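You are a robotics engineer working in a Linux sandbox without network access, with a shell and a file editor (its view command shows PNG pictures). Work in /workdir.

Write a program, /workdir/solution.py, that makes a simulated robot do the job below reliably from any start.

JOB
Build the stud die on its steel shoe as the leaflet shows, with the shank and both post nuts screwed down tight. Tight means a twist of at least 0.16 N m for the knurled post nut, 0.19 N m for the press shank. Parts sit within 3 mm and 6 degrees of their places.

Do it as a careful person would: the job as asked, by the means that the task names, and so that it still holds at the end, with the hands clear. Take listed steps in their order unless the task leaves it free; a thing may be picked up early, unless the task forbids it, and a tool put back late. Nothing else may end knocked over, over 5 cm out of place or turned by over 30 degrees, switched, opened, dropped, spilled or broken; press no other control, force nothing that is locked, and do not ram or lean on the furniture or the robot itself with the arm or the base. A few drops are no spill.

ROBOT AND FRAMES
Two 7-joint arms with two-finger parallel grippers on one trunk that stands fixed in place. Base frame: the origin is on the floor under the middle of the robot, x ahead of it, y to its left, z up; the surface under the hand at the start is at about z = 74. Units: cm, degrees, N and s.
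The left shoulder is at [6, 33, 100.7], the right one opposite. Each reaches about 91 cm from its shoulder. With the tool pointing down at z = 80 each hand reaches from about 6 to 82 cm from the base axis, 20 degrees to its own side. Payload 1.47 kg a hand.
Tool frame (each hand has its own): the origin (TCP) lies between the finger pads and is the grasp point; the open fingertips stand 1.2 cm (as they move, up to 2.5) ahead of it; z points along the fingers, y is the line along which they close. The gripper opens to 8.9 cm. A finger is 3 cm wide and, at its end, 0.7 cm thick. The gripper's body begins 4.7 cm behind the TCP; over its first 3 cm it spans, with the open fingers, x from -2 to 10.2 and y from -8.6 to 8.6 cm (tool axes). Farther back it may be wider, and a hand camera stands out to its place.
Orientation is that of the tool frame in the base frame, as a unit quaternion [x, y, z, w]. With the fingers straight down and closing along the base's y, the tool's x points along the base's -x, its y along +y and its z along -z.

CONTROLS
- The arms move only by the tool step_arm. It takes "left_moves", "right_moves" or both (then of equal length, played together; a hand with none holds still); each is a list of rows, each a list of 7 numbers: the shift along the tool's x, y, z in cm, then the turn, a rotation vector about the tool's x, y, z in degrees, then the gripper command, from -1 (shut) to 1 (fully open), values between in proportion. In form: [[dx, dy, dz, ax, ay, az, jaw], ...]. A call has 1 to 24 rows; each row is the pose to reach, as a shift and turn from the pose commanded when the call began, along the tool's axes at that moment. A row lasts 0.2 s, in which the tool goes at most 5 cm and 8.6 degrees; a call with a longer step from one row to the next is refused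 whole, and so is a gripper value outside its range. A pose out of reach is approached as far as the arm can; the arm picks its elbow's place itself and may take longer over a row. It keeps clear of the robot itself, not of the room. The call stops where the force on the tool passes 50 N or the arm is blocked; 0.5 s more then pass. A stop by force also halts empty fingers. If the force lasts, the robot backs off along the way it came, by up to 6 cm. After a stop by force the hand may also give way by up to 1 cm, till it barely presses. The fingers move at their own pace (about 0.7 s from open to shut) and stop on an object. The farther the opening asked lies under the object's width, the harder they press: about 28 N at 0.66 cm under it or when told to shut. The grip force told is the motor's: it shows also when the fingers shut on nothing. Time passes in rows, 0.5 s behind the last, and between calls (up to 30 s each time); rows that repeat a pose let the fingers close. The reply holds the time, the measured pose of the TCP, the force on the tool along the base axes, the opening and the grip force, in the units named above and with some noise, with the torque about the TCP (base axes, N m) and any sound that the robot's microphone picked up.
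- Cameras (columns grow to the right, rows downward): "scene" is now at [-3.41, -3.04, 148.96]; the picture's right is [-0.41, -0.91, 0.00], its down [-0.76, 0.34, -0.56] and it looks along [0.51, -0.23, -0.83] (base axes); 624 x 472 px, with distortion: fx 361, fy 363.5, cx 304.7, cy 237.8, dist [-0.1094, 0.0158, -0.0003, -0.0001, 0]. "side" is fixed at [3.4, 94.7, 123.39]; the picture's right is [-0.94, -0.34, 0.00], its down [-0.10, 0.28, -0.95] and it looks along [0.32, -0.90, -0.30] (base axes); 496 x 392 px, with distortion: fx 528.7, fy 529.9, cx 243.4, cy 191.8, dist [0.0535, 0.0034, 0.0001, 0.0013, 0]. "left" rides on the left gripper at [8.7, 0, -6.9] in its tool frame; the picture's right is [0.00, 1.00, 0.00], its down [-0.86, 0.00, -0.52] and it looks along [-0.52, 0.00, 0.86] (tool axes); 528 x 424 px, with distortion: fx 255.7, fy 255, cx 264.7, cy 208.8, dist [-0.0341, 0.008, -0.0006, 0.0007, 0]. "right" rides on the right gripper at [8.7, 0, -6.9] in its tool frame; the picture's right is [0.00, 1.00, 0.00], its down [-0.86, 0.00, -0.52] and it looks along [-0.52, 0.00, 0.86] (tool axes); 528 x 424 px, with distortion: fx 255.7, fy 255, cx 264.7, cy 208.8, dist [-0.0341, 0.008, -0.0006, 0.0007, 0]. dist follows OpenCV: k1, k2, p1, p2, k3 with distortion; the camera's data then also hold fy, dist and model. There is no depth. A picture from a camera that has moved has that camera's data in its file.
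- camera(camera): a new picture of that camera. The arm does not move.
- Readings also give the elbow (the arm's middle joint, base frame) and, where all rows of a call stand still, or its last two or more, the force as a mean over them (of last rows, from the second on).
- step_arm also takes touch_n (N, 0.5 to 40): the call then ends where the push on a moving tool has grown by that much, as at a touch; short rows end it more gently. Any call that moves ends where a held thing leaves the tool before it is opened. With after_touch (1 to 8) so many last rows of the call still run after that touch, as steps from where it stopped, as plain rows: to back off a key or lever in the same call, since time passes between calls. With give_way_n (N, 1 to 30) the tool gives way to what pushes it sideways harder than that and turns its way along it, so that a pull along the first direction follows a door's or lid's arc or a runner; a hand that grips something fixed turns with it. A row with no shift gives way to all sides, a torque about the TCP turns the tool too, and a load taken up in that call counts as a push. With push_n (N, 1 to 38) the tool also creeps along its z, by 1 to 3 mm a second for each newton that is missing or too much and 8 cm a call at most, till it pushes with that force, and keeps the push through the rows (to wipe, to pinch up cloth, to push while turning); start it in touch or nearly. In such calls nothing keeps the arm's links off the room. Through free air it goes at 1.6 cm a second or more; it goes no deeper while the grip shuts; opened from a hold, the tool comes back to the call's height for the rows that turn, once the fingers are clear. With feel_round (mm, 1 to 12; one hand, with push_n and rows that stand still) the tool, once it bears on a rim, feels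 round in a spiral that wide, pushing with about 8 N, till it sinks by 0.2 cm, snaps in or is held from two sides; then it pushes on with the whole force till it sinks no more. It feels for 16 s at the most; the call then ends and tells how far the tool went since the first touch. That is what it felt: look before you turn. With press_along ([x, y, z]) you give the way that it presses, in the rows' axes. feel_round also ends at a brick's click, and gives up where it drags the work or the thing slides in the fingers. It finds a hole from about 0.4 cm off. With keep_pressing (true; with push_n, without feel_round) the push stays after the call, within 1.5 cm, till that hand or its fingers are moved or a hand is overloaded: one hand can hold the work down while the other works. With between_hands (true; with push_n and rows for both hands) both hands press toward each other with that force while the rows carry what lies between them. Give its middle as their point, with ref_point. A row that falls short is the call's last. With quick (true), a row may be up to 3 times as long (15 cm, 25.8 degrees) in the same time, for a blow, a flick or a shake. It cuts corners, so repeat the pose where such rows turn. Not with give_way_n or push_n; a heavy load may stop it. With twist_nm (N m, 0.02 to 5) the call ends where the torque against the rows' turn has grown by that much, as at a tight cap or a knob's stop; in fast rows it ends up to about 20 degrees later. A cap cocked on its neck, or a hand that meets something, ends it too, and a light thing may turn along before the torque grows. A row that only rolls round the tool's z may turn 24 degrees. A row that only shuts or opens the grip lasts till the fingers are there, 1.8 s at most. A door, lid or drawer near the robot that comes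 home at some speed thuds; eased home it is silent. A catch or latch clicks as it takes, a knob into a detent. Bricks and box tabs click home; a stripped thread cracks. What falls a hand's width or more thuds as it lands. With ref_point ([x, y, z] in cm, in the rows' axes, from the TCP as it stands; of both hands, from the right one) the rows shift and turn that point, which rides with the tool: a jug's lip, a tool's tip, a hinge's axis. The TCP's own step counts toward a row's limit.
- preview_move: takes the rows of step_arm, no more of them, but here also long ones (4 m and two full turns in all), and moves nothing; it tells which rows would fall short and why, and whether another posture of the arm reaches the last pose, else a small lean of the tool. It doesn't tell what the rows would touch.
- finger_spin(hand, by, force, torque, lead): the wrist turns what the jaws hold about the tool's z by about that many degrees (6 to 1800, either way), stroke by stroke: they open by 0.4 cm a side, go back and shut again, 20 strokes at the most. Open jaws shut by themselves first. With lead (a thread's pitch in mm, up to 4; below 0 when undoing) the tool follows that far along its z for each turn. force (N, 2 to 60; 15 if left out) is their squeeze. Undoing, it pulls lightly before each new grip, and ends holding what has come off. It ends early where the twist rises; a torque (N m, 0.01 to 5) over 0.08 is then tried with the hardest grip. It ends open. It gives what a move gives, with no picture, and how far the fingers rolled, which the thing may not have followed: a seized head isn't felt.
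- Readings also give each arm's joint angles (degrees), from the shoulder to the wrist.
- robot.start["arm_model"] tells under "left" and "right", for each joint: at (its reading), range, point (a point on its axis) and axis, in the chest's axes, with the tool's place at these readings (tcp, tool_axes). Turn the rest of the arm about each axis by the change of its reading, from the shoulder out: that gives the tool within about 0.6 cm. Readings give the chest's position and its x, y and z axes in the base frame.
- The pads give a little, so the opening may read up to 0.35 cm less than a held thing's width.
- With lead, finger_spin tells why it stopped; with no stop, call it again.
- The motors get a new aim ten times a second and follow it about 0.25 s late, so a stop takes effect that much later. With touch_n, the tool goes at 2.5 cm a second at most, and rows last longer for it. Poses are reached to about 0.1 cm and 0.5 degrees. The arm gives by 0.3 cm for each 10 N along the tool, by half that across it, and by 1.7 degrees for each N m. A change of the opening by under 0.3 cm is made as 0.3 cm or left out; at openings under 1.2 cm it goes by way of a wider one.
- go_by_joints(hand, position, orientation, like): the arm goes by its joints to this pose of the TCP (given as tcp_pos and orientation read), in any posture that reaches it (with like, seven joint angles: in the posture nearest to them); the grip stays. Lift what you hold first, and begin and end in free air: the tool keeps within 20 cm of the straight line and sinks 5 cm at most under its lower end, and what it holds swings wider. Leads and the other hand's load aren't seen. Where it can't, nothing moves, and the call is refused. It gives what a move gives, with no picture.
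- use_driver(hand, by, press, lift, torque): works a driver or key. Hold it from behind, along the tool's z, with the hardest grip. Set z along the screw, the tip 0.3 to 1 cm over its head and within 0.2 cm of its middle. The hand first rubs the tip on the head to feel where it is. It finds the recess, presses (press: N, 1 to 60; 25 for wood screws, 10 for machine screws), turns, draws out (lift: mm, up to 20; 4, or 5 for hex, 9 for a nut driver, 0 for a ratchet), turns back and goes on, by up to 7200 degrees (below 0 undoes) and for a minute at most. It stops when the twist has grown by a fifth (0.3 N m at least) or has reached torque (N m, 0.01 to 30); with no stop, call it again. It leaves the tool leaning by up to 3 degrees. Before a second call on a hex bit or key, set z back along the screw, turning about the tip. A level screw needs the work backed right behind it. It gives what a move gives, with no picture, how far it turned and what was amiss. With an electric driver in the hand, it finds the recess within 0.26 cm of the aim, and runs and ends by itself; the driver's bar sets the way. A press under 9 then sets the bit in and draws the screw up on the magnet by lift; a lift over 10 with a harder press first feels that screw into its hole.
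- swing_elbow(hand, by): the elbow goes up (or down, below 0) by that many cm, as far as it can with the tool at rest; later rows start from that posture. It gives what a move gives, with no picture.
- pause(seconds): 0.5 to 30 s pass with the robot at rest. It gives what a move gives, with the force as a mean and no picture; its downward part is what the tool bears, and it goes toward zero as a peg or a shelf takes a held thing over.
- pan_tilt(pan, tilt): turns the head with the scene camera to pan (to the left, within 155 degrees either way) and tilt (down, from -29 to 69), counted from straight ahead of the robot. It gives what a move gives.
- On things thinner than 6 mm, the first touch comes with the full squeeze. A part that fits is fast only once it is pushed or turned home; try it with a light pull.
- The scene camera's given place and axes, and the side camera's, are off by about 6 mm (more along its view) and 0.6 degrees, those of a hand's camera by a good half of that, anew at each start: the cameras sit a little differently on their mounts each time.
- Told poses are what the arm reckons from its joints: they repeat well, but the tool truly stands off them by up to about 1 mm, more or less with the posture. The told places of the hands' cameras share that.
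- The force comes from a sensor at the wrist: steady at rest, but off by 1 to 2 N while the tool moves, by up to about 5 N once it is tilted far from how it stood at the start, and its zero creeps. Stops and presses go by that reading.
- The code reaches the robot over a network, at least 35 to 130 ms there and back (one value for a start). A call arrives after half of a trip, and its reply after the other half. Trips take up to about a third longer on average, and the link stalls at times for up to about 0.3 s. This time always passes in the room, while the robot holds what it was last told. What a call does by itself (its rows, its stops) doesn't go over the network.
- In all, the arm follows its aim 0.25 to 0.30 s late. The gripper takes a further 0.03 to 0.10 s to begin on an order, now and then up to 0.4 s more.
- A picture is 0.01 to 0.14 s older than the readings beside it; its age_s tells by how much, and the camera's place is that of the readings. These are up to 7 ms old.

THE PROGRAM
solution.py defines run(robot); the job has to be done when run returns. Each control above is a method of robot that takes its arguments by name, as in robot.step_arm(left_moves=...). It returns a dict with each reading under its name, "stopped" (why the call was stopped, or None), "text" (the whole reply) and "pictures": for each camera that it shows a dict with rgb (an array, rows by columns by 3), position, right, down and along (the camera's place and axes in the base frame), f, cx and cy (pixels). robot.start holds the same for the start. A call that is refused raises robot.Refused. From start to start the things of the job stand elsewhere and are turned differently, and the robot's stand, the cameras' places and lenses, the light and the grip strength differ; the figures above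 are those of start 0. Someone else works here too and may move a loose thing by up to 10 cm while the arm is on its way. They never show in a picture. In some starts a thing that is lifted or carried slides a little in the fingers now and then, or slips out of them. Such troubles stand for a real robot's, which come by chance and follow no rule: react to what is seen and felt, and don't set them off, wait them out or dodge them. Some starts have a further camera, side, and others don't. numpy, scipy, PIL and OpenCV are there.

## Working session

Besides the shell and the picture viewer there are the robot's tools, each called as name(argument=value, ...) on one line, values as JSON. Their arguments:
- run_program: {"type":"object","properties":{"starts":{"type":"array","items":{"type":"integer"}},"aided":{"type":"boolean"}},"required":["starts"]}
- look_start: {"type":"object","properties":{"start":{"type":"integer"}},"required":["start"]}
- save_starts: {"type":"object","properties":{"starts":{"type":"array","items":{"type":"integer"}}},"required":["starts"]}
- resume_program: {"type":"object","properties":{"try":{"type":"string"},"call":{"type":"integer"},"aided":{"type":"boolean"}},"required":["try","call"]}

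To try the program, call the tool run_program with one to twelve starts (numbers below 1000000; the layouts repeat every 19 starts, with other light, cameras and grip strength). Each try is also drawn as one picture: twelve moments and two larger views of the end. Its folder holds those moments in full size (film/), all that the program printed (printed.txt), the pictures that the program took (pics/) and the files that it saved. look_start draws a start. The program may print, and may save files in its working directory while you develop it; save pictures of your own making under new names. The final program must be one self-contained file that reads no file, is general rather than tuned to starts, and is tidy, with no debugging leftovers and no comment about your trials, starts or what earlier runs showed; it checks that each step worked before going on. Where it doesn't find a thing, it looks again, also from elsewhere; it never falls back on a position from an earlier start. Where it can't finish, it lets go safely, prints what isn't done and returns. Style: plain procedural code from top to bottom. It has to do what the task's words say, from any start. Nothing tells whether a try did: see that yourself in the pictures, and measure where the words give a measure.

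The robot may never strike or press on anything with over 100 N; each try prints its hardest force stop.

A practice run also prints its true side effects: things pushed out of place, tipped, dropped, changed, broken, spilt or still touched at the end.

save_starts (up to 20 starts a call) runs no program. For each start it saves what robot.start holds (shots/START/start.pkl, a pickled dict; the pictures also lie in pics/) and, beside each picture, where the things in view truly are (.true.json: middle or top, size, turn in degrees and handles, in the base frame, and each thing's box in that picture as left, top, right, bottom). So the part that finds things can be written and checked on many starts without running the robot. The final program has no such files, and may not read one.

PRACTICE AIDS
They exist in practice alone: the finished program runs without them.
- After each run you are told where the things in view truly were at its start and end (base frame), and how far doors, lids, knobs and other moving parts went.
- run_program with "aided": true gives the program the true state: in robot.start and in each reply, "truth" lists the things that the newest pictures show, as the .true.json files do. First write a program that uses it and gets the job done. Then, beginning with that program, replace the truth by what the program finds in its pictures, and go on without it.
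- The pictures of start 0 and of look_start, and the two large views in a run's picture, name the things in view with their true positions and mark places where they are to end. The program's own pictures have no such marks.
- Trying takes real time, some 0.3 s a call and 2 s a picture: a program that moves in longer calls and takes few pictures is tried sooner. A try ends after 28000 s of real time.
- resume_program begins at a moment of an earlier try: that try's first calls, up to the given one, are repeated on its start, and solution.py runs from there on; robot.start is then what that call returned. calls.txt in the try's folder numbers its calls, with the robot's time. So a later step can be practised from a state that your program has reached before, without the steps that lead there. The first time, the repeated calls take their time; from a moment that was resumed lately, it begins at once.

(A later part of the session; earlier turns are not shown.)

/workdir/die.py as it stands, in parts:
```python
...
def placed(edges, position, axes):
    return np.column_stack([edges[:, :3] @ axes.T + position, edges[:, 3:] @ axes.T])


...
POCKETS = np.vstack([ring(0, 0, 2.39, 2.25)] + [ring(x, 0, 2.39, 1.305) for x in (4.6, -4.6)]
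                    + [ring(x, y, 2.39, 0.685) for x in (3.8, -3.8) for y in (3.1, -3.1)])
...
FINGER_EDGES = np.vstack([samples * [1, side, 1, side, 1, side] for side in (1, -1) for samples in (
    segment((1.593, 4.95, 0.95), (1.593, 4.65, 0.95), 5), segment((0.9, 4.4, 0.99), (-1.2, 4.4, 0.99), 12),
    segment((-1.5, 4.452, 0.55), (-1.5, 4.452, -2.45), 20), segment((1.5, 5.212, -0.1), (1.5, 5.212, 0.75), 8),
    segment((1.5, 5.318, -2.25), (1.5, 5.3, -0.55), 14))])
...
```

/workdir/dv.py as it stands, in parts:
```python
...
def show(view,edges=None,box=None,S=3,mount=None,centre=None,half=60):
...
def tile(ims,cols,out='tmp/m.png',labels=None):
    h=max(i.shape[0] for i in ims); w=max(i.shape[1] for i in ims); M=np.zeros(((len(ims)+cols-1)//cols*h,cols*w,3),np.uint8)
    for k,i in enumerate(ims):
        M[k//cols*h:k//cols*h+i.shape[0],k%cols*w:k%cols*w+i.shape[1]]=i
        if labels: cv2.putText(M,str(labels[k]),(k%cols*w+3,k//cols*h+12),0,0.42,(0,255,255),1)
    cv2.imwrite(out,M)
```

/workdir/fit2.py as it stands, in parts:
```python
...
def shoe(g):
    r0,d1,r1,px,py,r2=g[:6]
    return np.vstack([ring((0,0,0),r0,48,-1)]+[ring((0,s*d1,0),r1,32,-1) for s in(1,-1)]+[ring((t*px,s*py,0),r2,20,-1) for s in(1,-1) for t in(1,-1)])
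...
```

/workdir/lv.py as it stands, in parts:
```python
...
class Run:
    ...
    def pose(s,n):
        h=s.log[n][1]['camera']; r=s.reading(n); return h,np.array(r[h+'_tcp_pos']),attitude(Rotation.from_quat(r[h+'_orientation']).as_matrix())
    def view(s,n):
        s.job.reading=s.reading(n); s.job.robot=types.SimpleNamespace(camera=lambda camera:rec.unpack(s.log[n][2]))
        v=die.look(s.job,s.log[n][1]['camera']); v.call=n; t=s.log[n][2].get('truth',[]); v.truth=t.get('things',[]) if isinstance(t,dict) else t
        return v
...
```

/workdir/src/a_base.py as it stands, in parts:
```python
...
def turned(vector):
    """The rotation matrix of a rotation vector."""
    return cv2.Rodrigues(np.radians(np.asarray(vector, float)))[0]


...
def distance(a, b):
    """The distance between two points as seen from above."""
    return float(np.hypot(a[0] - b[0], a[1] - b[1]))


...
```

```bash
cd /workdir; cat src/b_see.py; cat lv.py; cat dv.py | head -60
```

```text
# ------------------------------------------------------------------ seeing

def look(job, hand):
    """A picture from a hand's camera, freed of distortion, with its colours set against the wood's."""
    picture = job.robot.camera(camera=hand)["pictures"][hand]
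    lens = np.array([[picture["f"], 0, picture["cx"]], [0, picture["fy"], picture["cy"]], [0, 0, 1]], float)
    rows, columns = picture["rgb"].shape[:2]
    maps = cv2.initUndistortRectifyMap(lens, np.array(picture["dist"], float), None, lens, (columns, rows), cv2.CV_32F)
    image = cv2.GaussianBlur(cv2.remap(picture["rgb"].astype(np.float32) / 255, *maps, cv2.INTER_CUBIC), (0, 0), 0.7)
    seen_axes = np.array([picture["right"], picture["down"], picture["along"]], float)
    view = Record(hand=hand, lens=lens, mount=job.mount[hand], position=tcp(job, hand),
                  axes=Rotation.from_matrix(seen_axes.T @ CAMERA_AXES).as_matrix())

    free = np.zeros((rows, columns), np.uint8)
    free[3:rows - 34, 3:-3] = 1
    for x, y, z in finger_boxes(opening_of(job, hand)):
        corners = box_points((x[0] - 0.1, x[1] + 0.1), (y[0] - 0.1, y[1] + 0.1), z, 9) @ view.axes.T + view.position
        cv2.fillConvexPoly(free, cv2.convexHull(project(view, corners).astype(np.int32)), 0)
    view.free = free

    logs = np.log(np.maximum(image, 0) + 0.03)
    warmth, redness = logs[..., 0] - logs[..., 2], logs[..., 0] - logs[..., 1]
    wood = (free > 0) & (warmth > 0.45) & (redness > 0.2 * warmth) & (redness < 0.55 * warmth)
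    if wood.mean() > 0.04:
        job.wood[hand] = np.median(logs[wood], 0)
    pixels = np.stack([*np.meshgrid(np.arange(columns), np.arange(rows)), np.ones((rows, columns))], -1)
    rays = pixels @ np.linalg.inv(lens).T @ seen_axes
    steepness = np.clip(-rays[..., 2] / np.linalg.norm(rays, axis=2), 0, 1)
    view.wood, view.layers = job.wood[hand], np.dstack([logs - job.wood[hand], free * steepness ** 4]).astype(np.float32)
    globals().get("VIEWS", []).append(view)  # DEV
    return view


def camera_matrix(view, mount=None):
    """The 3 x 4 projection of a view; mount is the camera's shift and turn on the gripper."""
    mount = view.mount if mount is None else mount
    axes = CAMERA_AXES @ turned(mount[3:]).T @ view.axes.T
    return view.lens @ np.column_stack([axes, -axes @ (view.position + view.axes @ (CAMERA_AT + mount[:3]))])


def project(view, points, mount=None):
    matrix = camera_matrix(view, mount)
    scaled = points @ matrix[:, :3].T + matrix[:, 3]
    return scaled[:, :2] / np.maximum(scaled[:, 2:], 1e-3)


def blank_out(views, points):
    """Has views disregard what lies behind the convex hull of some points."""
    for view in views:
        ahead = points[points @ camera_matrix(view)[2, :3] + camera_matrix(view)[2, 3] > 1.0]
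        if len(ahead):
            cv2.fillConvexPoly(view.free, cv2.convexHull(project(view, ahead).astype(np.int32)), 0)
            view.layers[..., 3] *= view.free


def from_above(view, z, corner, size, cell):
    """A view's colours and weights on a level grid at height z; columns run along x, rows along y."""
    grid = np.array([[cell, 0, corner[0]], [0, cell, corner[1]], [0, 0, z], [0, 0, 1]])
    return cv2.warpPerspective(view.layers, camera_matrix(view) @ grid, size,
                               flags=cv2.INTER_LINEAR | cv2.WARP_INVERSE_MAP)


def likeness(colours, tint):
    """How much colours, given as logarithms against the wood's, look like a named tint: 0 to 1."""
    light = colours.mean(-1)
    cool, red = colours[..., 2] - colours[..., 0], colours[..., 0] - colours[..., 1]
    if tint == "wood":
        margin = np.minimum(np.minimum((0.24 - np.abs(cool)) / 0.1, (0.13 - np.abs(red)) / 0.06), (light + 0.8) / 0.2)
    elif tint == "steel":
        margin = np.minimum((cool - 0.15) / 0.2, (1.2 - cool) / 0.2)
    elif tint == "dark":
        margin = np.minimum((-0.25 - light) / 0.3, (1.2 - cool) / 0.2)
    elif tint == "blue":
        margin = (cool - 0.9) / 0.3
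    elif tint == "red":
        margin = (red - 0.25) / 0.2
    else:
        margin = np.minimum((0.05 - cool) / 0.15 + np.maximum(light, 0) / 0.15, (0.15 - red) / 0.1)
    return np.clip(margin, 0, 1)


def evidence(views, z, corner, size, cell, tint):
    """Edge directions (as doubled angles) and a tint's likeness at height z, as a mean over views."""
    total, weight = np.zeros((size[1], size[0], 3), np.float32), np.full((size[1], size[0], 1), 0.02, np.float32)
    for view in views:
        patch = from_above(view, z, corner, size, cell)
        share = cv2.erode(patch[..., 3], np.ones((3, 3)))[..., None]
        if share.any():
            height = view.position[2] + 8.0 - z
            dx, dy = (cv2.Sobel(patch, -1, *order, scale=height / (2040 * cell))[..., :3] for order in ((1, 0), (0, 1)))
            xx, yy, xy = (dx * dx).sum(2), (dy * dy).sum(2), (dx * dy).sum(2)
            strength = xx + yy + 0.05 ** 2
            total += share * np.dstack([(xx - yy) / strength, 2 * xy / strength, likeness(patch[..., :3], tint)])
            weight += share
    return total / weight


def ring(x, y, z, radius, count=None):
    """Edge samples of a level circle: rows of a point and a tangent."""
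    angles = np.linspace(0, 2 * np.pi, count or int(16 + 12 * radius), endpoint=False)
    cos, sin, flat = np.cos(angles), np.sin(angles), np.zeros(len(angles))
    return np.column_stack([x + radius * cos, y + radius * sin, z + flat, -sin, cos, flat])


def segment(start, end, count):
    start, end = np.array(start, float), np.array(end, float)
    return np.column_stack([np.linspace(start, end, count), np.tile((end - start) / np.linalg.norm(end - start), (count, 1))])


def outline(length, width, z, inset=0.5):
    """Edge samples of a level rectangle that is long along x, without its corners."""
    x, y = length / 2, width / 2
    sides = [segment((inset - x, sign * y, z), (x - inset, sign * y, z), int(2 * length)) for sign in (1, -1)]
    ends = [segment((sign * x, inset - y, z), (sign * x, y - inset, z), int(4 * width)) for sign in (1, -1)]
    return np.vstack(sides + ends)


def placed(edges, position, axes):
    return np.column_stack([edges[:, :3] @ axes.T + position, edges[:, 3:] @ axes.T])


def search(views, shape, centre, span, floor=TABLE, yaws=None, cell=None, count=1):
    """The best places of a shape that rests on a floor, within span of centre: records, best first."""
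    yaws, cell = shape.yaws if yaws is None else yaws, cell or shape.cell
    margin = int(np.linalg.norm(np.vstack([shape.edges, shape.around])[:, :2], axis=1).max() / cell) + 2
    half = np.ceil(np.broadcast_to(span, 2) / cell).astype(int)
    corner = np.array(centre[:2]) - (half + margin) * cell
    size = tuple(int(value) for value in 2 * (half + margin) + 1)
    field = evidence(views, floor + shape.edges[0, 2], corner, size, cell, shape.tint)
    scores = []
    for yaw in yaws:
        template = np.zeros((2 * margin + 1, 2 * margin + 1, 3), np.float32)
        edges, face, around = (placed(samples, 0, turned([0, 0, yaw])) for samples in (shape.edges, shape.face, shape.around))
        doubled = -(edges[:, 3] + 1j * edges[:, 4]) ** 2 * 0.7 / len(edges)
        for samples, channel, value in ((edges, 0, doubled.real), (edges, 1, doubled.imag), (face, 2, 0.3 / len(face)),
                                        (around, 2, -0.4 / max(len(around), 1))):
            column, row = (np.round(samples[:, :2] / cell).astype(int) + margin).T
            np.add.at(template, (row, column, channel), value)
        scores.append(cv2.matchTemplate(field, template, cv2.TM_CCORR))
    best, best_yaw = np.max(scores, 0), np.argmax(scores, 0)
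    found = []
    for _ in range(count):
        row, column = np.unravel_index(best.argmax(), best.shape)
        found.append(Record(score=float(best[row, column]), yaw=float(yaws[best_yaw[row, column]]),
                            position=at_height(corner + (np.array([column, row]) + margin) * cell, floor)))
        cv2.circle(best, (int(column), int(row)), int(2.0 / cell), -1.0, -1)
    return found


def nearest_edges(image, pixels, normals, reach, polarity):
    """The strongest edge within reach of each pixel along its normal, and whether there is one.

    Where polarity is not 0 it tells whether the picture has to get brighter or darker along the normal.
    """
    steps = np.arange(-reach - 1, reach + 1.01, 0.25)
    lines = pixels[:, None] + steps[None, :, None] * normals[:, None]
    tangents = (normals @ [[0, 1], [-1, 0]])[:, None]
    profiles = sum(cv2.remap(image, (lines + side * tangents).astype(np.float32), None, cv2.INTER_CUBIC)
                   for side in (-1, 0, 1)) / 3
    slopes = profiles[:, 4:] - profiles[:, :-4]
    strength = np.linalg.norm(slopes, axis=2) * (np.reshape(polarity, (-1, 1)) * slopes.sum(2) >= 0)
    peak, each = np.clip(strength.argmax(1), 2, strength.shape[1] - 3), np.arange(len(pixels))
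    before, top, after = (strength[each, peak + shift] for shift in (-2, 0, 2))
    offsets = steps[2:-2][peak] + 0.25 * (before - after) / np.minimum(before - 2 * top + after, -1e-9)
    return pixels + offsets[:, None] * normals, (top > before) & (top > after) & (top > 0.012)


def fit_edges(views, model, guess, spread, reaches=(3, 2, 1.5), polarity=0, on_fingers=False):
    """Fits a model's numbers to the edges in views; gives them and the share of its edges that is seen.

    model(numbers, view) gives the edge samples and the camera's mount; spread is how far each
    number is expected to lie from its guess.
    """
    guess, spread = np.array(guess, float), np.array(spread, float)

    def misses(change):
        parts = []
        for view, (edge, normal, good) in zip(views, sightings):
            edges, mount = model(guess + change * spread, view)
            parts.append(((project(view, edges[good, :3], mount) - edge[good]) * normal[good]).sum(1))
        return np.concatenate(parts)

    def costs(change):
        errors = misses(change)
        return np.concatenate([np.sign(errors) * scale * np.sqrt(np.log1p((errors / scale) ** 2)), 0.7 * change])

    change, images = np.zeros(len(guess)), [np.exp(view.layers[..., :3] + view.wood, dtype=np.float32) for view in views]
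    for reach in reaches:
        sightings, visible, scale = [], 0, max(0.3, reach / 4)
        for view, image in zip(views, images):
            edges, mount = model(guess + change * spread, view)
            pixels = project(view, edges[:, :3], mount)
            normal = (project(view, edges[:, :3] + 0.01 * edges[:, 3:], mount) - pixels) @ [[0, -1], [1, 0]]
            normal /= np.linalg.norm(normal, axis=1, keepdims=True) + 1e-12
            edge, good = nearest_edges(image, pixels, normal, reach, polarity)
            clipped = np.clip(pixels, 0, np.array(view.free.shape[::-1]) - 1)
            column, row = clipped.astype(int).T
            inside = (clipped == pixels).all(1) if on_fingers else view.free[row, column] > 0
            sightings.append((edge, normal, good & inside))
            visible += inside.sum()
        change = least_squares(costs, change, method="lm", diff_step=None, max_nfev=60 * len(guess)).x
    return guess + change * spread, float((np.abs(misses(change)) < 0.8).sum() / max(visible, 10))


"""views of a run without replaying the program: lv.views(run, calls)"""
import pickle,numpy as np,types,rec,die
from dv import *
class Run:
    def __init__(s,run):
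        s.log=pickle.load(open(f'runs/{run}/log.pkl','rb')); s.out=open(f'runs/{run}/out.txt').read().split('\n')
        s.job=Record(mount={},wood={h:np.log([.7,.5,.3]) for h in HANDS},shoe_for={})
        for h in HANDS:
            n=np.array([l for l in s.out if l.startswith('cal '+h)][-1].split('[')[1].split(']')[0].split(),float)
            s.job.mount[h]=n[:6]; s.job.shoe_for[h]=Record(position=at_height(n[6:8],TABLE),yaw=n[11])
        s.shoe=s.job.shoe_for['right']; s.cams=[n for n,c in enumerate(s.log) if c[0]=='camera']
    def reading(s,n):
        while s.log[n][0]=='camera' or isinstance(s.log[n][2],str): n-=1
        return s.log[n][2]
    def pose(s,n):
        h=s.log[n][1]['camera']; r=s.reading(n); return h,np.array(r[h+'_tcp_pos']),attitude(Rotation.from_quat(r[h+'_orientation']).as_matrix())
    def view(s,n):
        s.job.reading=s.reading(n); s.job.robot=types.SimpleNamespace(camera=lambda camera:rec.unpack(s.log[n][2]))
        v=die.look(s.job,s.log[n][1]['camera']); v.call=n; t=s.log[n][2].get('truth',[]); v.truth=t.get('things',[]) if isinstance(t,dict) else t
        return v
    def sweeps(s):
        S=[n for n in s.cams if abs(s.pose(n)[1][2]-105)<0.5 and abs(s.pose(n)[2][1]-20)<1.5]
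        return [S[i:i+8] for i in range(0,len(S),8)]
def job_of(R,done=0):
    """a job as after the survey, with the first seats filled"""
    import io,contextlib
    j=Record(**vars(R.job)); j.seats=leaflet_steps(); j.parts=[]; j.held=None; j.shoe=R.shoe; j.die_views,j.struck_off,j.tried,j.letdowns=[],[],[],[]
    V=[R.view(n) for n in R.sweeps()[0]]
    with contextlib.redirect_stdout(io.StringIO()): survey(j,V)
    for seat in j.seats[:done]:
        seat.part=at_home(j,seat,'right'); j.parts.pop([p.kind for p in j.parts].index(seat.kind))
    return j
import pickle,numpy as np,cv2
from die import *
np.set_printoptions(suppress=True,linewidth=200,precision=3)
def J(s): return pickle.load(open(f'tmp/job{s}.pkl','rb'))
def show(view,edges=None,box=None,S=3,mount=None,centre=None,half=60):
    im=(np.clip((np.exp(view.layers[...,:3]+view.wood)-0.03)*1.25,0,1)**0.65*255).astype(np.uint8)[:,:,::-1]
    if centre is not None:
        u=project(view,np.array([centre],float))[0].astype(int); box=(u[0]-half,u[1]-half,u[0]+half,u[1]+half)
    x0,y0,x1,y1=box or (0,0,528,424)
    im=cv2.warpAffine(np.ascontiguousarray(im),np.array([[S,0,(.5-x0)*S-.5],[0,S,(.5-y0)*S-.5]]),(int((x1-x0)*S),int((y1-y0)*S)),flags=cv2.INTER_CUBIC)
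    if edges is not None:
        for u in project(view,edges[:,:3],mount):
            if np.abs(u).max()<3000: cv2.circle(im,tuple(np.round((u-[x0,y0]+.5)*S-.5).astype(int).tolist()),1,(0,255,0),-1)
    return im
def tile(ims,cols,out='tmp/m.png',labels=None):
    h=max(i.shape[0] for i in ims); w=max(i.shape[1] for i in ims); M=np.zeros(((len(ims)+cols-1)//cols*h,cols*w,3),np.uint8)
    for k,i in enumerate(ims):
        M[k//cols*h:k//cols*h+i.shape[0],k%cols*w:k%cols*w+i.shape[1]]=i
        if labels: cv2.putText(M,str(labels[k]),(k%cols*w+3,k//cols*h+12),0,0.42,(0,255,255),1)
    cv2.imwrite(out,M)
```

```bash
cd /workdir; ls runs | tail -30; d=$(ls -d runs/029*142*); echo $d; cut -c1-200 $d/out.txt | sed -n 1,140p
```

```text
026_start117
026_start118
026_start119
026_start120
026_start121
027_start122
027_start123
027_start124
027_start125
027_start126
027_start127
027_start128
027_start129
027_start130
027_start131
027_start132
027_start133
028_start122
029_start134
029_start135
029_start136
029_start137
029_start138
029_start139
029_start140
029_start141
029_start142
029_start143
029_start144
029_start145
runs/029_start142
cal right [ -0.43  -0.02   0.65  -0.49  -0.86   0.39  65.02 -10.    74.2    0.02  -0.05  89.18] 0.68
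cal right [ -0.43  -0.     0.67  -0.5   -0.89   0.5   65.03 -10.    74.19   0.06   0.04  89.07] 0.68
cal left [ 0.18 -0.17 -0.54 -0.03  0.    0.09 65.05 -9.99 74.03  0.08 -0.02 89.94] 0.96
survey [('plate', 82), ('plate', 65), ('spring', 83), ('spring', 70), ('pilot', 93), ('nut', 76), ('nut', 76), ('collar', 85), ('collar', 77), ('anvil', 85), ('anvil', 85), ('shank', 49), ('dowel', 95
anvil 95.0 call 53
  sight anvil right 10 0.0 190 0.8 0.88 0.63 [-0.04  0.09] 0.0
  down [ 0.05 -0.   -0.04] None
  grip 2.35 [-0.33  0.    4.14] [0.3, 0.7, 0.4] [24.8, 53.8, 18.2, 72.0, -25.1, 49.0, 39.9]
  held [ 0.01 -0.14 -0.  ] [ 0.57 -0.  ] [0.58, 0.39, 0.02, 0.02]
  base [0. 0.] 0.0
  lower 1.1 [-0.03  0.06] [-0.5  0.2  0.6]
  lower 1.0 [-0.04  0.08] [-1.3  0.8  1.2]
  lower 0.94 [0.01 0.09] [-0.3  0.5 -0.1]
  in -0.02 [0.04 0.03]
  check 0.71 0.65 [ 0.02 -0.19] -89.1
anvil 168.6 call 85
  unfold left [48.0, -66.2, -43.2, 123.8, -41.5, 109.3, 49.2] [79. 12. 85.] 120 20
  sight anvil left 20 0.0 120 2.3 0.82 0.75 [-0.06  0.06] 0.0
  down [-0.03 -0.02 -0.01] None
  grip 2.35 [-0.52  0.    4.04] [-0.4, 0.4, -0.7] [5.0, 66.8, 14.8, 50.3, 2.3, 50.7, -51.8]
  held [ 0.06 -0.01 -0.  ] [-0.76  0.  ] [0.83, 0.63, 0.64, 0.63]
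  base [-0.05 -0.02] 0.01
INJECT anvil [64.36, -14.01, 81.37] 0.0
the part slipped out of the fingers; looking again
TROUBLE at call 105 212.0 [ 64.36 -14.01  81.37] 0.0
  inspect anvil 0.88 0.82 [-0.01  0.01 -0.02] -89.9
bronze pilot 230.3 call 113
  sight bronze pilot right 10 0.0 230 0.8 0.76 0.53 [-0.07  0.12] 0.0
  down [0.01 0.07 0.05] None
  grip 4.24 [-0.28 -0.    3.91] [0.5, 0.5, 0.5] [39.0, 63.1, 15.0, 55.0, -15.6, 53.3, 3.1]
  held [-0.05 -0.07 -0.  ] [ 0.44 -0.  ] [0.26, 0.07, 0.05, -0.02]
  base [ 0.1  -0.14] 0.14
INJECT bronze pilot [64.85, -10.21, 81.84] 0.0
the part slipped out of the fingers; looking again
TROUBLE at call 133 277.2 [ 64.85 -10.21  81.84] 0.0
  inspect bronze pilot 0.76 0.42 [ 0.59 -0.46  0.53] -89.1
  unfold left [7.4, 49.0, 66.2, 51.1, -44.4, 100.1, -92.6] [ 30.  52. 108.] -142 0
  again [('plate', 82, 82), ('plate', 65, 65), ('spring', 83, 83), ('spring', 70, 72), ('nut', 76, 75), ('nut', 76, 77), ('collar', 85, 86), ('collar', 77, 78), ('shank', 49, 49), ('dowel', 95, 94), (
  leads ['bronze pilot'] [([64.2, -9.8], 0.31), ([57.0, 21.4], 0.0), ([67.4, -11.2], 0.21)]
  appraise bronze pilot inverted askew [ 65.31 -10.3   75.3 ] 0 0.68 0.41 [0.67, 0.68, 0.33]
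IDENT ? | bronze pilot | 179 | [64.23, -9.8, 74.0] | 0 | {(65.2, -10.2, 77.4): (17, -47)}
  unfold right [50.7, 46.3, -61.9, 53.6, 39.9, 97.8, 93.4] [ 30. -43. 108.] -203 0
  unfold left [-44.9, 36.3, 66.5, 111.3, -39.4, 59.4, 26.7] [57. 21. 86.] -303 0
  appraise bronze pilot standing askew [59.69 21.38 74.  ] 0 0.23 0.06 [0.23, 0.22, 0.06]
IDENT ? | bronze pilot | 191 | [56.96, 21.42, 74.0] | 0 | {}
  appraise bronze pilot inverted askew [ 65.24 -10.27  75.3 ] 0 0.65 0.39 [0.58, 0.65, 0.33]
IDENT ? | bronze pilot | 200 | [67.43, -11.2, 74.0] | 0 | {(65.2, -10.2, 77.4): (17, -47)}
  grab bronze pilot right 15 -0.68 turn 90 gap 2.4 tips 3.4 [ 65.3 -10.3  74.5] 90 9.8
  down [-0.01  0.03  0.  ] None
  grip 4.4 [-1.51 -0.    5.44] [0.2, 0.4, -0.2] [41.5, 50.7, -24.6, 73.7, 5.8, 64.9, 111.5]
  put bronze pilot  True [ 60. -29.  80.] -176 15.0 [ 0.04 -0.04 -0.79]
  appraise bronze pilot inverted askew [ 59.88 -29.23  74.  ] 0 0.68 0.42 [0.66, 0.68, 0.28]
IDENT ? | bronze pilot | 215 | [60.03, -29.0, 74.0] | 0 | {(59.9, -29.2, 75.6): (0, 49)}
the bronze pilot has not stayed as it was put; looking again
TROUBLE at call 215 459.2 [ 60.01 -29.05  85.99] 8.83
  inspect bronze pilot 0.16 0.25 [-0.28  0.5   0.08] -89.1
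  unfold left [7.1, 48.8, 66.2, 51.7, -44.3, 99.7, -92.2] [ 30.  52. 108.] -142 0
  unfold right [30.5, 35.1, -58.9, 78.1, 36.5, 63.9, -19.2] [ 52. -44. 105.] -194 20
  again [('plate', 82, 82), ('plate', 65, 65), ('spring', 83, 85), ('spring', 70, 71), ('nut', 76, 75), ('nut', 76, 76), ('collar', 85, 84), ('collar', 77, 77), ('shank', 49, 49), ('dowel', 95, 94), (
  leads ['bronze pilot'] [([57.8, -28.8], 0.56), ([59.8, -31.6], 0.52), ([61.2, -28.4], 0.4), ([60.0, -29.0], 0.0), ([65.3, -10.3], 0.0), ([57.0, 21.4], 0.0), ([59.6, -29.3], 0.0), ([59.2, -25.6], 0.1
  appraise bronze pilot inverted askew [ 59.94 -29.29  74.  ] 0 0.74 0.4 [0.72, 0.74, 0.23]
IDENT ? | bronze pilot | 262 | [57.83, -28.8, 74.0] | 0 | {(59.9, -29.2, 75.6): (0, 49)}
  appraise bronze pilot inverted askew [ 59.94 -29.17  74.  ] 0 0.73 0.4 [0.7, 0.73, 0.27]
IDENT ? | bronze pilot | 268 | [59.83, -31.6, 74.0] | 0 | {(59.9, -29.2, 75.6): (0, 49)}
  appraise bronze pilot standing askew [ 59.85 -29.25  74.  ] 0 0.67 0.37 [0.67, 0.65, 0.27]
IDENT ? | bronze pilot | 274 | [61.23, -28.4, 74.0] | 0 | {(59.9, -29.2, 75.6): (0, 49)}
  appraise bronze pilot inverted askew [ 59.87 -29.24  74.  ] 0 0.67 0.41 [0.66, 0.67, 0.27]
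IDENT ? | bronze pilot | 280 | [60.03, -29.0, 74.0] | 0 | {(59.9, -29.2, 75.6): (0, 49)}
  appraise bronze pilot lying askew [63.81 -9.25 76.  ] 0 0.18 0 [0.3, 0.24, 0.18]
IDENT ? | bronze pilot | 287 | [65.31, -10.3, 74.5] | 0 | {}
  unfold left [-45.0, 36.0, 66.3, 111.5, -38.8, 58.8, 26.2] [57. 21. 86.] -303 0
  appraise bronze pilot standing askew [59.65 21.1  74.  ] 0 0.22 0.08 [0.22, 0.22, 0.06]
IDENT ? | bronze pilot | 297 | [56.96, 21.42, 74.0] | 0 | {}
  unfold right [34.8, -55.8, -31.8, 132.0, -26.2, 98.5, 34.2] [ 59. -26.  89.] -62 0
  appraise bronze pilot lying askew [ 59.83 -28.6   74.  ] 0 0.26 0 [0.38, 0.36, 0.26]
IDENT ? | bronze pilot | 306 | [59.23, -25.6, 74.0] | 0 | {(59.9, -29.2, 75.6): (0, 49)}
  grab bronze pilot right 0 0.0 turn 0 gap 2.4 tips 0.2 [ 59.9 -29.3  74. ] 180 0.3
  down [ 0.03 -0.02  0.03] None
  grip 4.29 [-0.03  0.    2.56] [0.0, 0.4, -0.4] [11.4, 30.4, -8.0, 111.6, 7.0, 38.4, -1.0]
  put bronze pilot  True [ 60. -29.  77.] -176 0.0 [ 0.02 -0.04 -0.01]
  appraise bronze pilot inverted askew [ 59.95 -29.05  74.  ] 0 0.67 0.41 [0.65, 0.67, 0.27]
IDENT ? | bronze pilot | 322 | [60.03, -29.0, 74.0] | 0 | {(59.9, -29.1, 75.6): (0, 53)}
the bronze pilot has not stayed as it was put; looking again
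TROUBLE at call 322 690.9 [ 60.03 -28.99  85.97] 8.88
  inspect bronze pilot 0.16 0.29 [-0.63  0.7  -0.12] -89.1
  unfold left [7.9, 48.1, 63.8, 51.5, -42.7, 99.3, -92.7] [ 30.  52. 108.] -142 0
  again [('plate', 82, 81), ('plate', 65, 65), ('spring', 83, 82), ('spring', 70, 70), ('nut', 76, 73), ('nut', 76, 76), ('collar', 85, 85), ('collar', 77, 79), ('shank', 49, 49), ('dowel', 95, 95), (
  leads ['bronze pilot'] [([58.6, -31.0], 0.56), ([58.4, -27.6], 0.54), ([61.6, -29.2], 0.4), ([60.0, -29.0], 0.0), ([59.9, -29.3], 0.0), ([60.0, -29.0], 0.0), ([59.9, -29.0], 0.0), ([61.4, -25.8], 0.
  appraise bronze pilot inverted askew [ 60.03 -29.01  74.  ] 0 0.73 0.42 [0.71, 0.73, 0.23]
IDENT ? | bronze pilot | 367 | [58.63, -31.0, 74.0] | 0 | {(59.9, -29.1, 75.6): (0, 53)}
  appraise bronze pilot inverted askew [ 59.99 -29.16  74.  ] 0 0.72 0.4 [0.7, 0.72, 0.24]
IDENT ? | bronze pilot | 373 | [58.43, -27.6, 74.0] | 0 | {(59.9, -29.1, 75.6): (0, 53)}
  appraise bronze pilot inverted askew [ 59.9  -29.02  74.  ] 0 0.69 0.39 [0.68, 0.69, 0.28]
IDENT ? | bronze pilot | 379 | [61.63, -29.2, 74.0] | 0 | {(59.9, -29.1, 75.6): (0, 53)}
  appraise bronze pilot inverted askew [ 59.96 -29.07  74.  ] 0 0.68 0.4 [0.68, 0.68, 0.26]
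IDENT ? | bronze pilot | 385 | [60.03, -29.0, 74.0] | 0 | {(59.9, -29.1, 75.6): (0, 53)}
  appraise bronze pilot inverted askew [ 59.88 -28.96  74.  ] 0 0.53 0.28 [0.48, 0.53, 0.3]
IDENT ? | bronze pilot | 392 | [61.43, -25.8, 74.0] | 0 | {(59.9, -29.1, 75.6): (0, 53)}
  grab bronze pilot right 0 0.0 turn 90 gap 2.4 tips 0.2 [ 60. -29.  74.] 270 0.5
  down [-0.01 -0.06 -0.03] None
  grip 4.24 [0.01 0.   2.62] [0.1, 1.0, -0.5] [-0.2, 30.1, 4.6, 111.7, -3.4, 38.2, -83.5]
  put bronze pilot  True [ 60. -29.  77.] -206 0.0 [0.02 0.01 0.06]
  appraise bronze pilot inverted askew [ 60.1  -29.02  74.  ] 0 0.69 0.41 [0.68, 0.69, 0.26]
IDENT ? | bronze pilot | 409 | [60.03, -29.0, 74.0] | 0 | {(60.1, -29.0, 75.6): (0, -62)}
the bronze pilot has not stayed as it was put; looking again
TROUBLE at call 409 874.7 [ 60.08 -29.01  85.98] 8.88
  inspect bronze pilot 0.15 0.22 [-0.29  0.52  0.03] -89.1
  unfold left [10.1, 54.9, 61.2, 51.2, -45.7, 93.2, 17.3] [59. -6. 98.] -326 0
  again [('plate', 82, 82), ('plate', 65, 64), ('spring', 83, 83), ('spring', 70, 70), ('nut', 76, 73), ('nut', 76, 77), ('collar', 85, 86), ('collar', 77, 78), ('shank', 49, 47), ('dowel', 95, 95), (
  leads ['bronze pilot'] [([58.0, -28.8], 0.59), ([60.2, -31.4], 0.49), ([61.4, -28.2], 0.44), ([60.0, -29.0], 0.0), ([60.0, -29.0], 0.0), ([60.0, -29.0], 0.0), ([59.8, -29.1], 0.0), ([59.2, -25.6], 0
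  unfold right [27.8, -52.9, -28.8, 132.7, -23.0, 95.9, 29.6] [ 58. -29.  86.] -65 0
  appraise bronze pilot inverted askew [ 60.16 -29.04  74.  ] 0 0.74 0.42 [0.72, 0.74, 0.24]
IDENT ? | bronze pilot | 456 | [58.03, -28.8, 74.0] | 0 | {(60.1, -29.0, 75.6): (0, -62)}
  appraise bronze pilot inverted askew [ 60.14 -28.92  74.  ] 0 0.72 0.41 [0.7, 0.72, 0.29]
IDENT ? | bronze pilot | 462 | [60.23, -31.4, 74.0] | 0 | {(60.1, -29.0, 75.6): (0, -62)}
  appraise bronze pilot standing askew [ 60.06 -29.    74.  ] 0 0.66 0.32 [0.66, 0.66, 0.28]
IDENT ? | bronze pilot | 468 | [61.43, -28.2, 74.0] | 0 | {(60.1, -29.0, 75.6): (0, -62)}
  appraise bronze pilot inverted askew [ 60.1  -29.02  74.  ] 0 0.69 0.42 [0.67, 0.69, 0.27]
IDENT ? | bronze pilot | 474 | [60.03, -29.0, 74.0] | 0 | {(60.1, -29.0, 75.6): (0, -62)}
  appraise bronze pilot standing askew [ 60.09 -29.    74.  ] 0 0.46 0.37 [0.46, 0.46, 0.27]
IDENT ? | bronze pilot | 481 | [59.23, -25.6, 74.0] | 0 | {(60.1, -29.0, 75.6): (0, -62)}
  grab bronze pilot right 0 0.0 turn 90 gap 2.4 tips 0.2 [ 60.2 -29.   74. ] 90 0.5
  down [ 0.   -0.01  0.02] None
  grip 4.29 [-0.    0.    2.57] [0.1, 0.9, -0.6] [20.9, 31.9, -17.8, 110.8, 14.5, 39.6, 84.3]
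  put bronze pilot  True [ 60. -29.  77.] -206 0.0 [ 0.   -0.04 -0.02]
  appraise bronze pilot inverted askew [ 59.96 -29.02  74.  ] 0 0.68 0.4 [0.67, 0.68, 0.27]
IDENT ? | bronze pilot | 497 | [60.03, -29.0, 74.0] | 0 | {(60.0, -29.0, 75.6): (0, 2)}
the bronze pilot has not stayed as it was put; looking again
TROUBLE at call 497 1059.1 [ 60.02 -29.    86.03] 8.88
  inspect bronze pilot 0.16 0.22 [-0.24  0.54 -0.07] -89.1
  unfold left [-79.6, -39.5, 28.1, 127.6, 17.3, 88.6, -19.3] [ 53.   4. 105.] -212 20
  again [('plate', 82, 82), ('plate', 65, 66), ('spring', 83, 83), ('spring', 70, 71), ('nut', 76, 75), ('nut', 76, 76), ('collar', 85, 85), ('collar', 77, 77), ('shank', 49, 48), ('dowel', 95, 94), (
  leads ['bronze pilot'] [([57.8, -28.8], 0.56), ([60.0, -31.4], 0.52), ([61.2, -28.2], 0.43), ([60.0, -29.0], 0.0), ([60.2, -29.0], 0.0), ([60.0, -29.0], 0.0), ([59.9, -29.0], 0.0), ([59.0, -25.6], 0
  unfold right [24.7, -51.8, -27.4, 133.1, -21.5, 94.7, 27.4] [ 58. -29.  86.] -65 0
  appraise bronze pilot inverted askew [ 60.03 -29.08  74.  ] 0 0.74 0.41 [0.72, 0.74, 0.24]
IDENT ? | bronze pilot | 543 | [57.83, -28.8, 74.0] | 0 | {(60.0, -29.0, 75.6): (0, 2)}
  appraise bronze pilot inverted askew [ 60.01 -28.95  74.  ] 0 0.72 0.44 [0.69, 0.72, 0.28]
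IDENT ? | bronze pilot | 549 | [60.03, -31.4, 74.0] | 0 | {(60.0, -29.0, 75.6): (0, 2)}
  appraise bronze pilot standing askew [ 59.98 -29.05  74.  ] 0 0.67 0.36 [0.67, 0.65, 0.27]
IDENT ? | bronze pilot | 555 | [61.23, -28.2, 74.0] | 0 | {(60.0, -29.0, 75.6): (0, 2)}
```

```bash
cd /workdir; for d in runs/*; do f=$d/out.txt; [ -f $f ] && grep -H '^cal ' $f | awk '{print $NF, $0}'; done | sort -n | cut -c1-170 | head -24; echo; for d in runs/*; do f=$d/out.txt; [ -f $f ] && grep -H '^cal ' $f; done | wc -l; cat src/a_base.py | sed -n 1,120p
```

```text
0.68 runs/019_start40/out.txt:cal left [  0.39   0.01  -0.58   0.11  -0.08  -0.25  54.97 -30.03  73.88  -0.08   0.12  89.93] 0.68
0.68 runs/029_start142/out.txt:cal right [ -0.43  -0.     0.67  -0.5   -0.89   0.5   65.03 -10.    74.19   0.06   0.04  89.07] 0.68
0.68 runs/029_start142/out.txt:cal right [ -0.43  -0.02   0.65  -0.49  -0.86   0.39  65.02 -10.    74.2    0.02  -0.05  89.18] 0.68
0.75 runs/019_start40/out.txt:cal left [  0.38   0.01  -0.59   0.12  -0.04  -0.26  54.97 -30.02  73.81   0.19   0.14  89.88] 0.75
0.85 runs/023_start91/out.txt:cal right [ -0.51   0.16   0.37  -0.51   0.07  -0.02  49.97 -14.95  73.92   0.03  -0.04  90.29] 0.85
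0.86 runs/020_start59/out.txt:cal left [ -0.46  -0.04   0.49  -0.1   -0.39  -0.07  55.01 -29.96  73.98   0.12   0.07  90.28] 0.86
0.86 runs/021_start76/out.txt:cal left [ -0.3    0.34   0.27  -0.02   0.1    0.27  49.98 -29.98  73.99  -0.01   0.07  90.04] 0.86
0.86 runs/023_start97/out.txt:cal left [ -0.21   0.13  -0.09  -0.24   0.16   0.03  54.97 -30.    73.98   0.06   0.13  90.06] 0.86
0.86 runs/026_start114/out.txt:cal left [ -0.09   0.05  -0.28   0.09  -0.04   0.06  49.98 -30.04  73.97   0.06   0.01  89.75] 0.86
0.86 runs/029_start136/out.txt:cal right [ -0.28   0.03   0.57  -0.35  -0.12  -0.15  55.02 -20.03  73.9   -0.04  -0.04  90.08] 0.86
0.86 runs/029_start145/out.txt:cal right [ -0.7    0.03   0.6   -0.39   0.01  -0.36  54.98 -24.9   73.91   0.12  -0.01  90.13] 0.86
0.87 runs/021_start77/out.txt:cal right [ -0.63  -0.08   0.84   0.14   0.07   0.03  50.02 -19.89  74.06   0.08  -0.02  90.18] 0.87
0.87 runs/022_start87/out.txt:cal left [ 0.3   0.28 -0.76 -0.02  0.08 -0.13 39.91 -4.98 73.84  0.09 -0.05 89.75] 0.87
0.87 runs/026_start116/out.txt:cal right [ -0.44  -0.08  -0.07   0.01   0.24   0.05  55.04 -29.83  73.89   0.1   -0.05  90.36] 0.87
0.87 runs/026_start120/out.txt:cal left [ -0.3    0.37   0.28   0.11  -0.03  -0.12  55.02 -25.01  73.95   0.04   0.11  90.05] 0.87
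0.87 runs/029_start137/out.txt:cal right [ -0.01  -0.24   0.36  -0.18  -0.15  -0.41  45.01 -14.96  73.87   0.04  -0.06  90.2 ] 0.87
0.88 runs/019_start46/out.txt:cal right [ -0.14   0.03  -0.23   0.16  -0.29  -0.37  45.11 -30.    73.93   0.02  -0.06  90.07] 0.88
0.88 runs/020_start63/out.txt:cal right [ -0.4    0.23   0.06  -0.51  -0.12  -0.35  55.02 -25.01  73.86   0.14   0.    90.19] 0.88
0.88 runs/022_start88/out.txt:cal right [ -0.14  -0.49   0.38  -0.25  -0.19  -0.12  55.   -25.11  73.89  -0.05  -0.03  90.14] 0.88
0.88 runs/023_start98/out.txt:cal right [  0.06  -0.59  -0.12   0.12   0.12  -0.33  54.96 -20.1   73.95   0.03  -0.02  90.14] 0.88
0.89 runs/019_start40/out.txt:cal right [ -0.18  -0.13   0.19   0.01   0.04  -0.28  55.01 -29.91  73.9    0.14  -0.05  90.13] 0.89
0.89 runs/023_start100/out.txt:cal left [ -0.6    0.06   0.14  -0.26  -0.04   0.07  54.99 -14.98  74.01   0.05  -0.1   90.04] 0.89
0.89 runs/023_start94/out.txt:cal right [  0.05  -0.07   0.32   0.13  -0.42  -0.17  50.01 -20.01  73.88  -0.01  -0.01  90.2 ] 0.89
0.89 runs/023_start97/out.txt:cal right [ -0.06   0.15   0.25  -0.09  -0.24  -0.06  55.   -30.01  73.95   0.02  -0.03  90.12] 0.89

162
"""Builds the stud die on its shoe, step by step as the leaflet shows.

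The hand cameras are first calibrated on the shoe's pockets and on their own
fingers, and the table is surveyed. Each part is then looked at from close by,
gripped, measured in the fingers against its seat, lowered by touch and checked.
Lengths are in cm and angles in degrees. A tool pose is a position, a yaw (at 0
the camera is on the robot's side) and a tilt (above 0 the camera's side is up).
"""
import re
from contextlib import suppress
from itertools import islice, product
from types import SimpleNamespace as Record

import cv2
import numpy as np
from scipy.ndimage import maximum_filter1d
from scipy.optimize import least_squares
from scipy.spatial.transform import Rotation

TABLE = 74.0
HANDS = ("right", "left")
CHEST = np.array([0.0, 0.0, 100.7])
SHOULDER = {"right": np.array([6.0, -33.0, 100.7]), "left": np.array([6.0, 33.0, 100.7])}
MIRROR = {"right": 1, "left": -1}
OPEN = 8.88
HIGH = 105.0
UP = np.array([0.0, 0.0, 1.0])
CAMERA_AT = np.array([8.664, 0.0, -6.923])
CAMERA_AXES = np.array([[0.0, 1.0, 0.0], [-0.85591, 0.0, -0.51713], [-0.51713, 0.0, 0.85591]])


class Trouble(Exception):
    """A step did not go as it should."""


class OutOfReach(Trouble):
    """The arm fell short of a pose."""


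class Hopeless(Exception):
    """The job cannot be finished."""


# ---------------------------------------------------------------- geometry

def wrap(angle):
    return (angle + 180.0) % 360.0 - 180.0


def turned(vector):
    """The rotation matrix of a rotation vector."""
    return cv2.Rodrigues(np.radians(np.asarray(vector, float)))[0]


def heading(angle):
    return np.array([np.cos(np.radians(angle)), np.sin(np.radians(angle)), 0.0])


def at_height(point, z):
    return np.array([point[0], point[1], z], float)


def distance(a, b):
    """The distance between two points as seen from above."""
    return float(np.hypot(a[0] - b[0], a[1] - b[1]))


def bearing(hand, point):
    return np.degrees(np.arctan2(point[1] - SHOULDER[hand][1], point[0] - SHOULDER[hand][0]))


def tool_axes(yaw, tilt):
    return turned([0, 0, yaw]) @ turned([0, tilt, 0]) @ np.diag([-1.0, 1.0, -1.0])


def wrist_turn(hand, point, yaw):
    """How far the last joint stands from its middle with the tool at this yaw."""
    return wrap(bearing(hand, point) - yaw - 180.0)


def fingertip(opening):
    """How far the fingertips stand ahead of the TCP."""
    return np.sqrt(5.5 ** 2 - (opening / 2 - 0.9) ** 2) - 2.97


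def reaches(hand, position, yaw, tilt):
    """Whether the arm gets its wrist to where this tool pose needs it."""
    along = tool_axes(yaw, tilt)[:, 2]
    flange = position - 26.9 * along - SHOULDER[hand]
    across = flange - (flange @ along) * along
    return 15.0 < np.linalg.norm(flange - 7.6 * across / np.linalg.norm(across)) < 64.0


def within_reach(hand, position, turn, tilt):
    """The nearest position on the way to the shoulder that the tool reaches, and the yaw there."""
    yaw = bearing(hand, position) - 180.0 - turn
    position = np.array(position, float)
    while distance(position, SHOULDER[hand]) > 30 and not reaches(hand, position, yaw, tilt):
        position -= heading(bearing(hand, position))
    return position, yaw


def arm_at(model, angles):
    """The tool's position and axes, and the joints' points and axes, at these joint angles."""
    turn, shift, points, axes = np.eye(3), CHEST, [], []
    for point, axis, change in zip(model["point"], model["axis"], angles - model["at"]):
        points.append(turn @ point + shift)
        axes.append(turn @ axis)
        step = turned(change * axes[-1])
        turn, shift = step @ turn, step @ (shift - points[-1]) + points[-1]
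    return turn @ model["tcp"] + shift, turn @ np.transpose(model["tool_axes"]), np.array(points), np.array(axes)


def box_points(x, y, z, spacing=0.4):
    """Points all over the faces of a box given by its three ranges."""
    ticks = [np.linspace(low, high, int(np.ceil((high - low) / spacing)) + 1) for low, high in (x, y, z)]
    points = np.stack(np.meshgrid(*ticks, indexing="ij"), -1)
    outer = np.ones(points.shape[:3], bool)
    outer[1:-1, 1:-1, 1:-1] = False
    return points[outer]
```

```bash
cd /workdir; cat > t46.py <<'EOF'
# calibration views of a run: refit
import sys,lv,pickle
from dv import *
def calviews(run):
    R=lv.Run(run); out={'right':[],'left':[]}
    for n in R.cams[:40]:
        h,p,a=R.pose(n)
        if abs(a[1])<1.5 and (abs(p[2]-94)<0.6 or abs(p[2]-100)<0.6) and distance(p,R.shoe.position)<12 and n<70:
            if len(out[h])%4 or (h=='right' and not out['left']) or h=='left' and not done: out[h].append(R.view(n))
        done=False
        if h=='right' and out['left']: break
    return R,out
def model(numbers, view):
    pockets = placed(POCKETS, numbers[6:9], turned([numbers[9], numbers[10], 0]) @ turned([0, 0, numbers[11]]))
    return np.vstack([pockets, placed(FINGER_EDGES, view.position, view.axes)]), numbers[:6]
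spread = [0.25, 0.25, 0.35, 0.3, 0.3, 0.3, 0.5, 0.5, 0.1, 0.2, 0.2, 1.0]
if __name__=='__main__':
    run,h=sys.argv[1:3]
    R,out=calviews(run); V=out[h]; print([v.call for v in V])
    n=np.array([l for l in R.out if l.startswith('cal '+h)][0].split('[')[1].split(']')[0].split(),float)
    tile([show(v,model(n,v)[0],S=1.6,mount=n[:6]) for v in V[:4]],2)
EOF
python t46.py 029_start142 right
```

```text
[9, 11, 13, 15, 18, 20, 22, 24]
```

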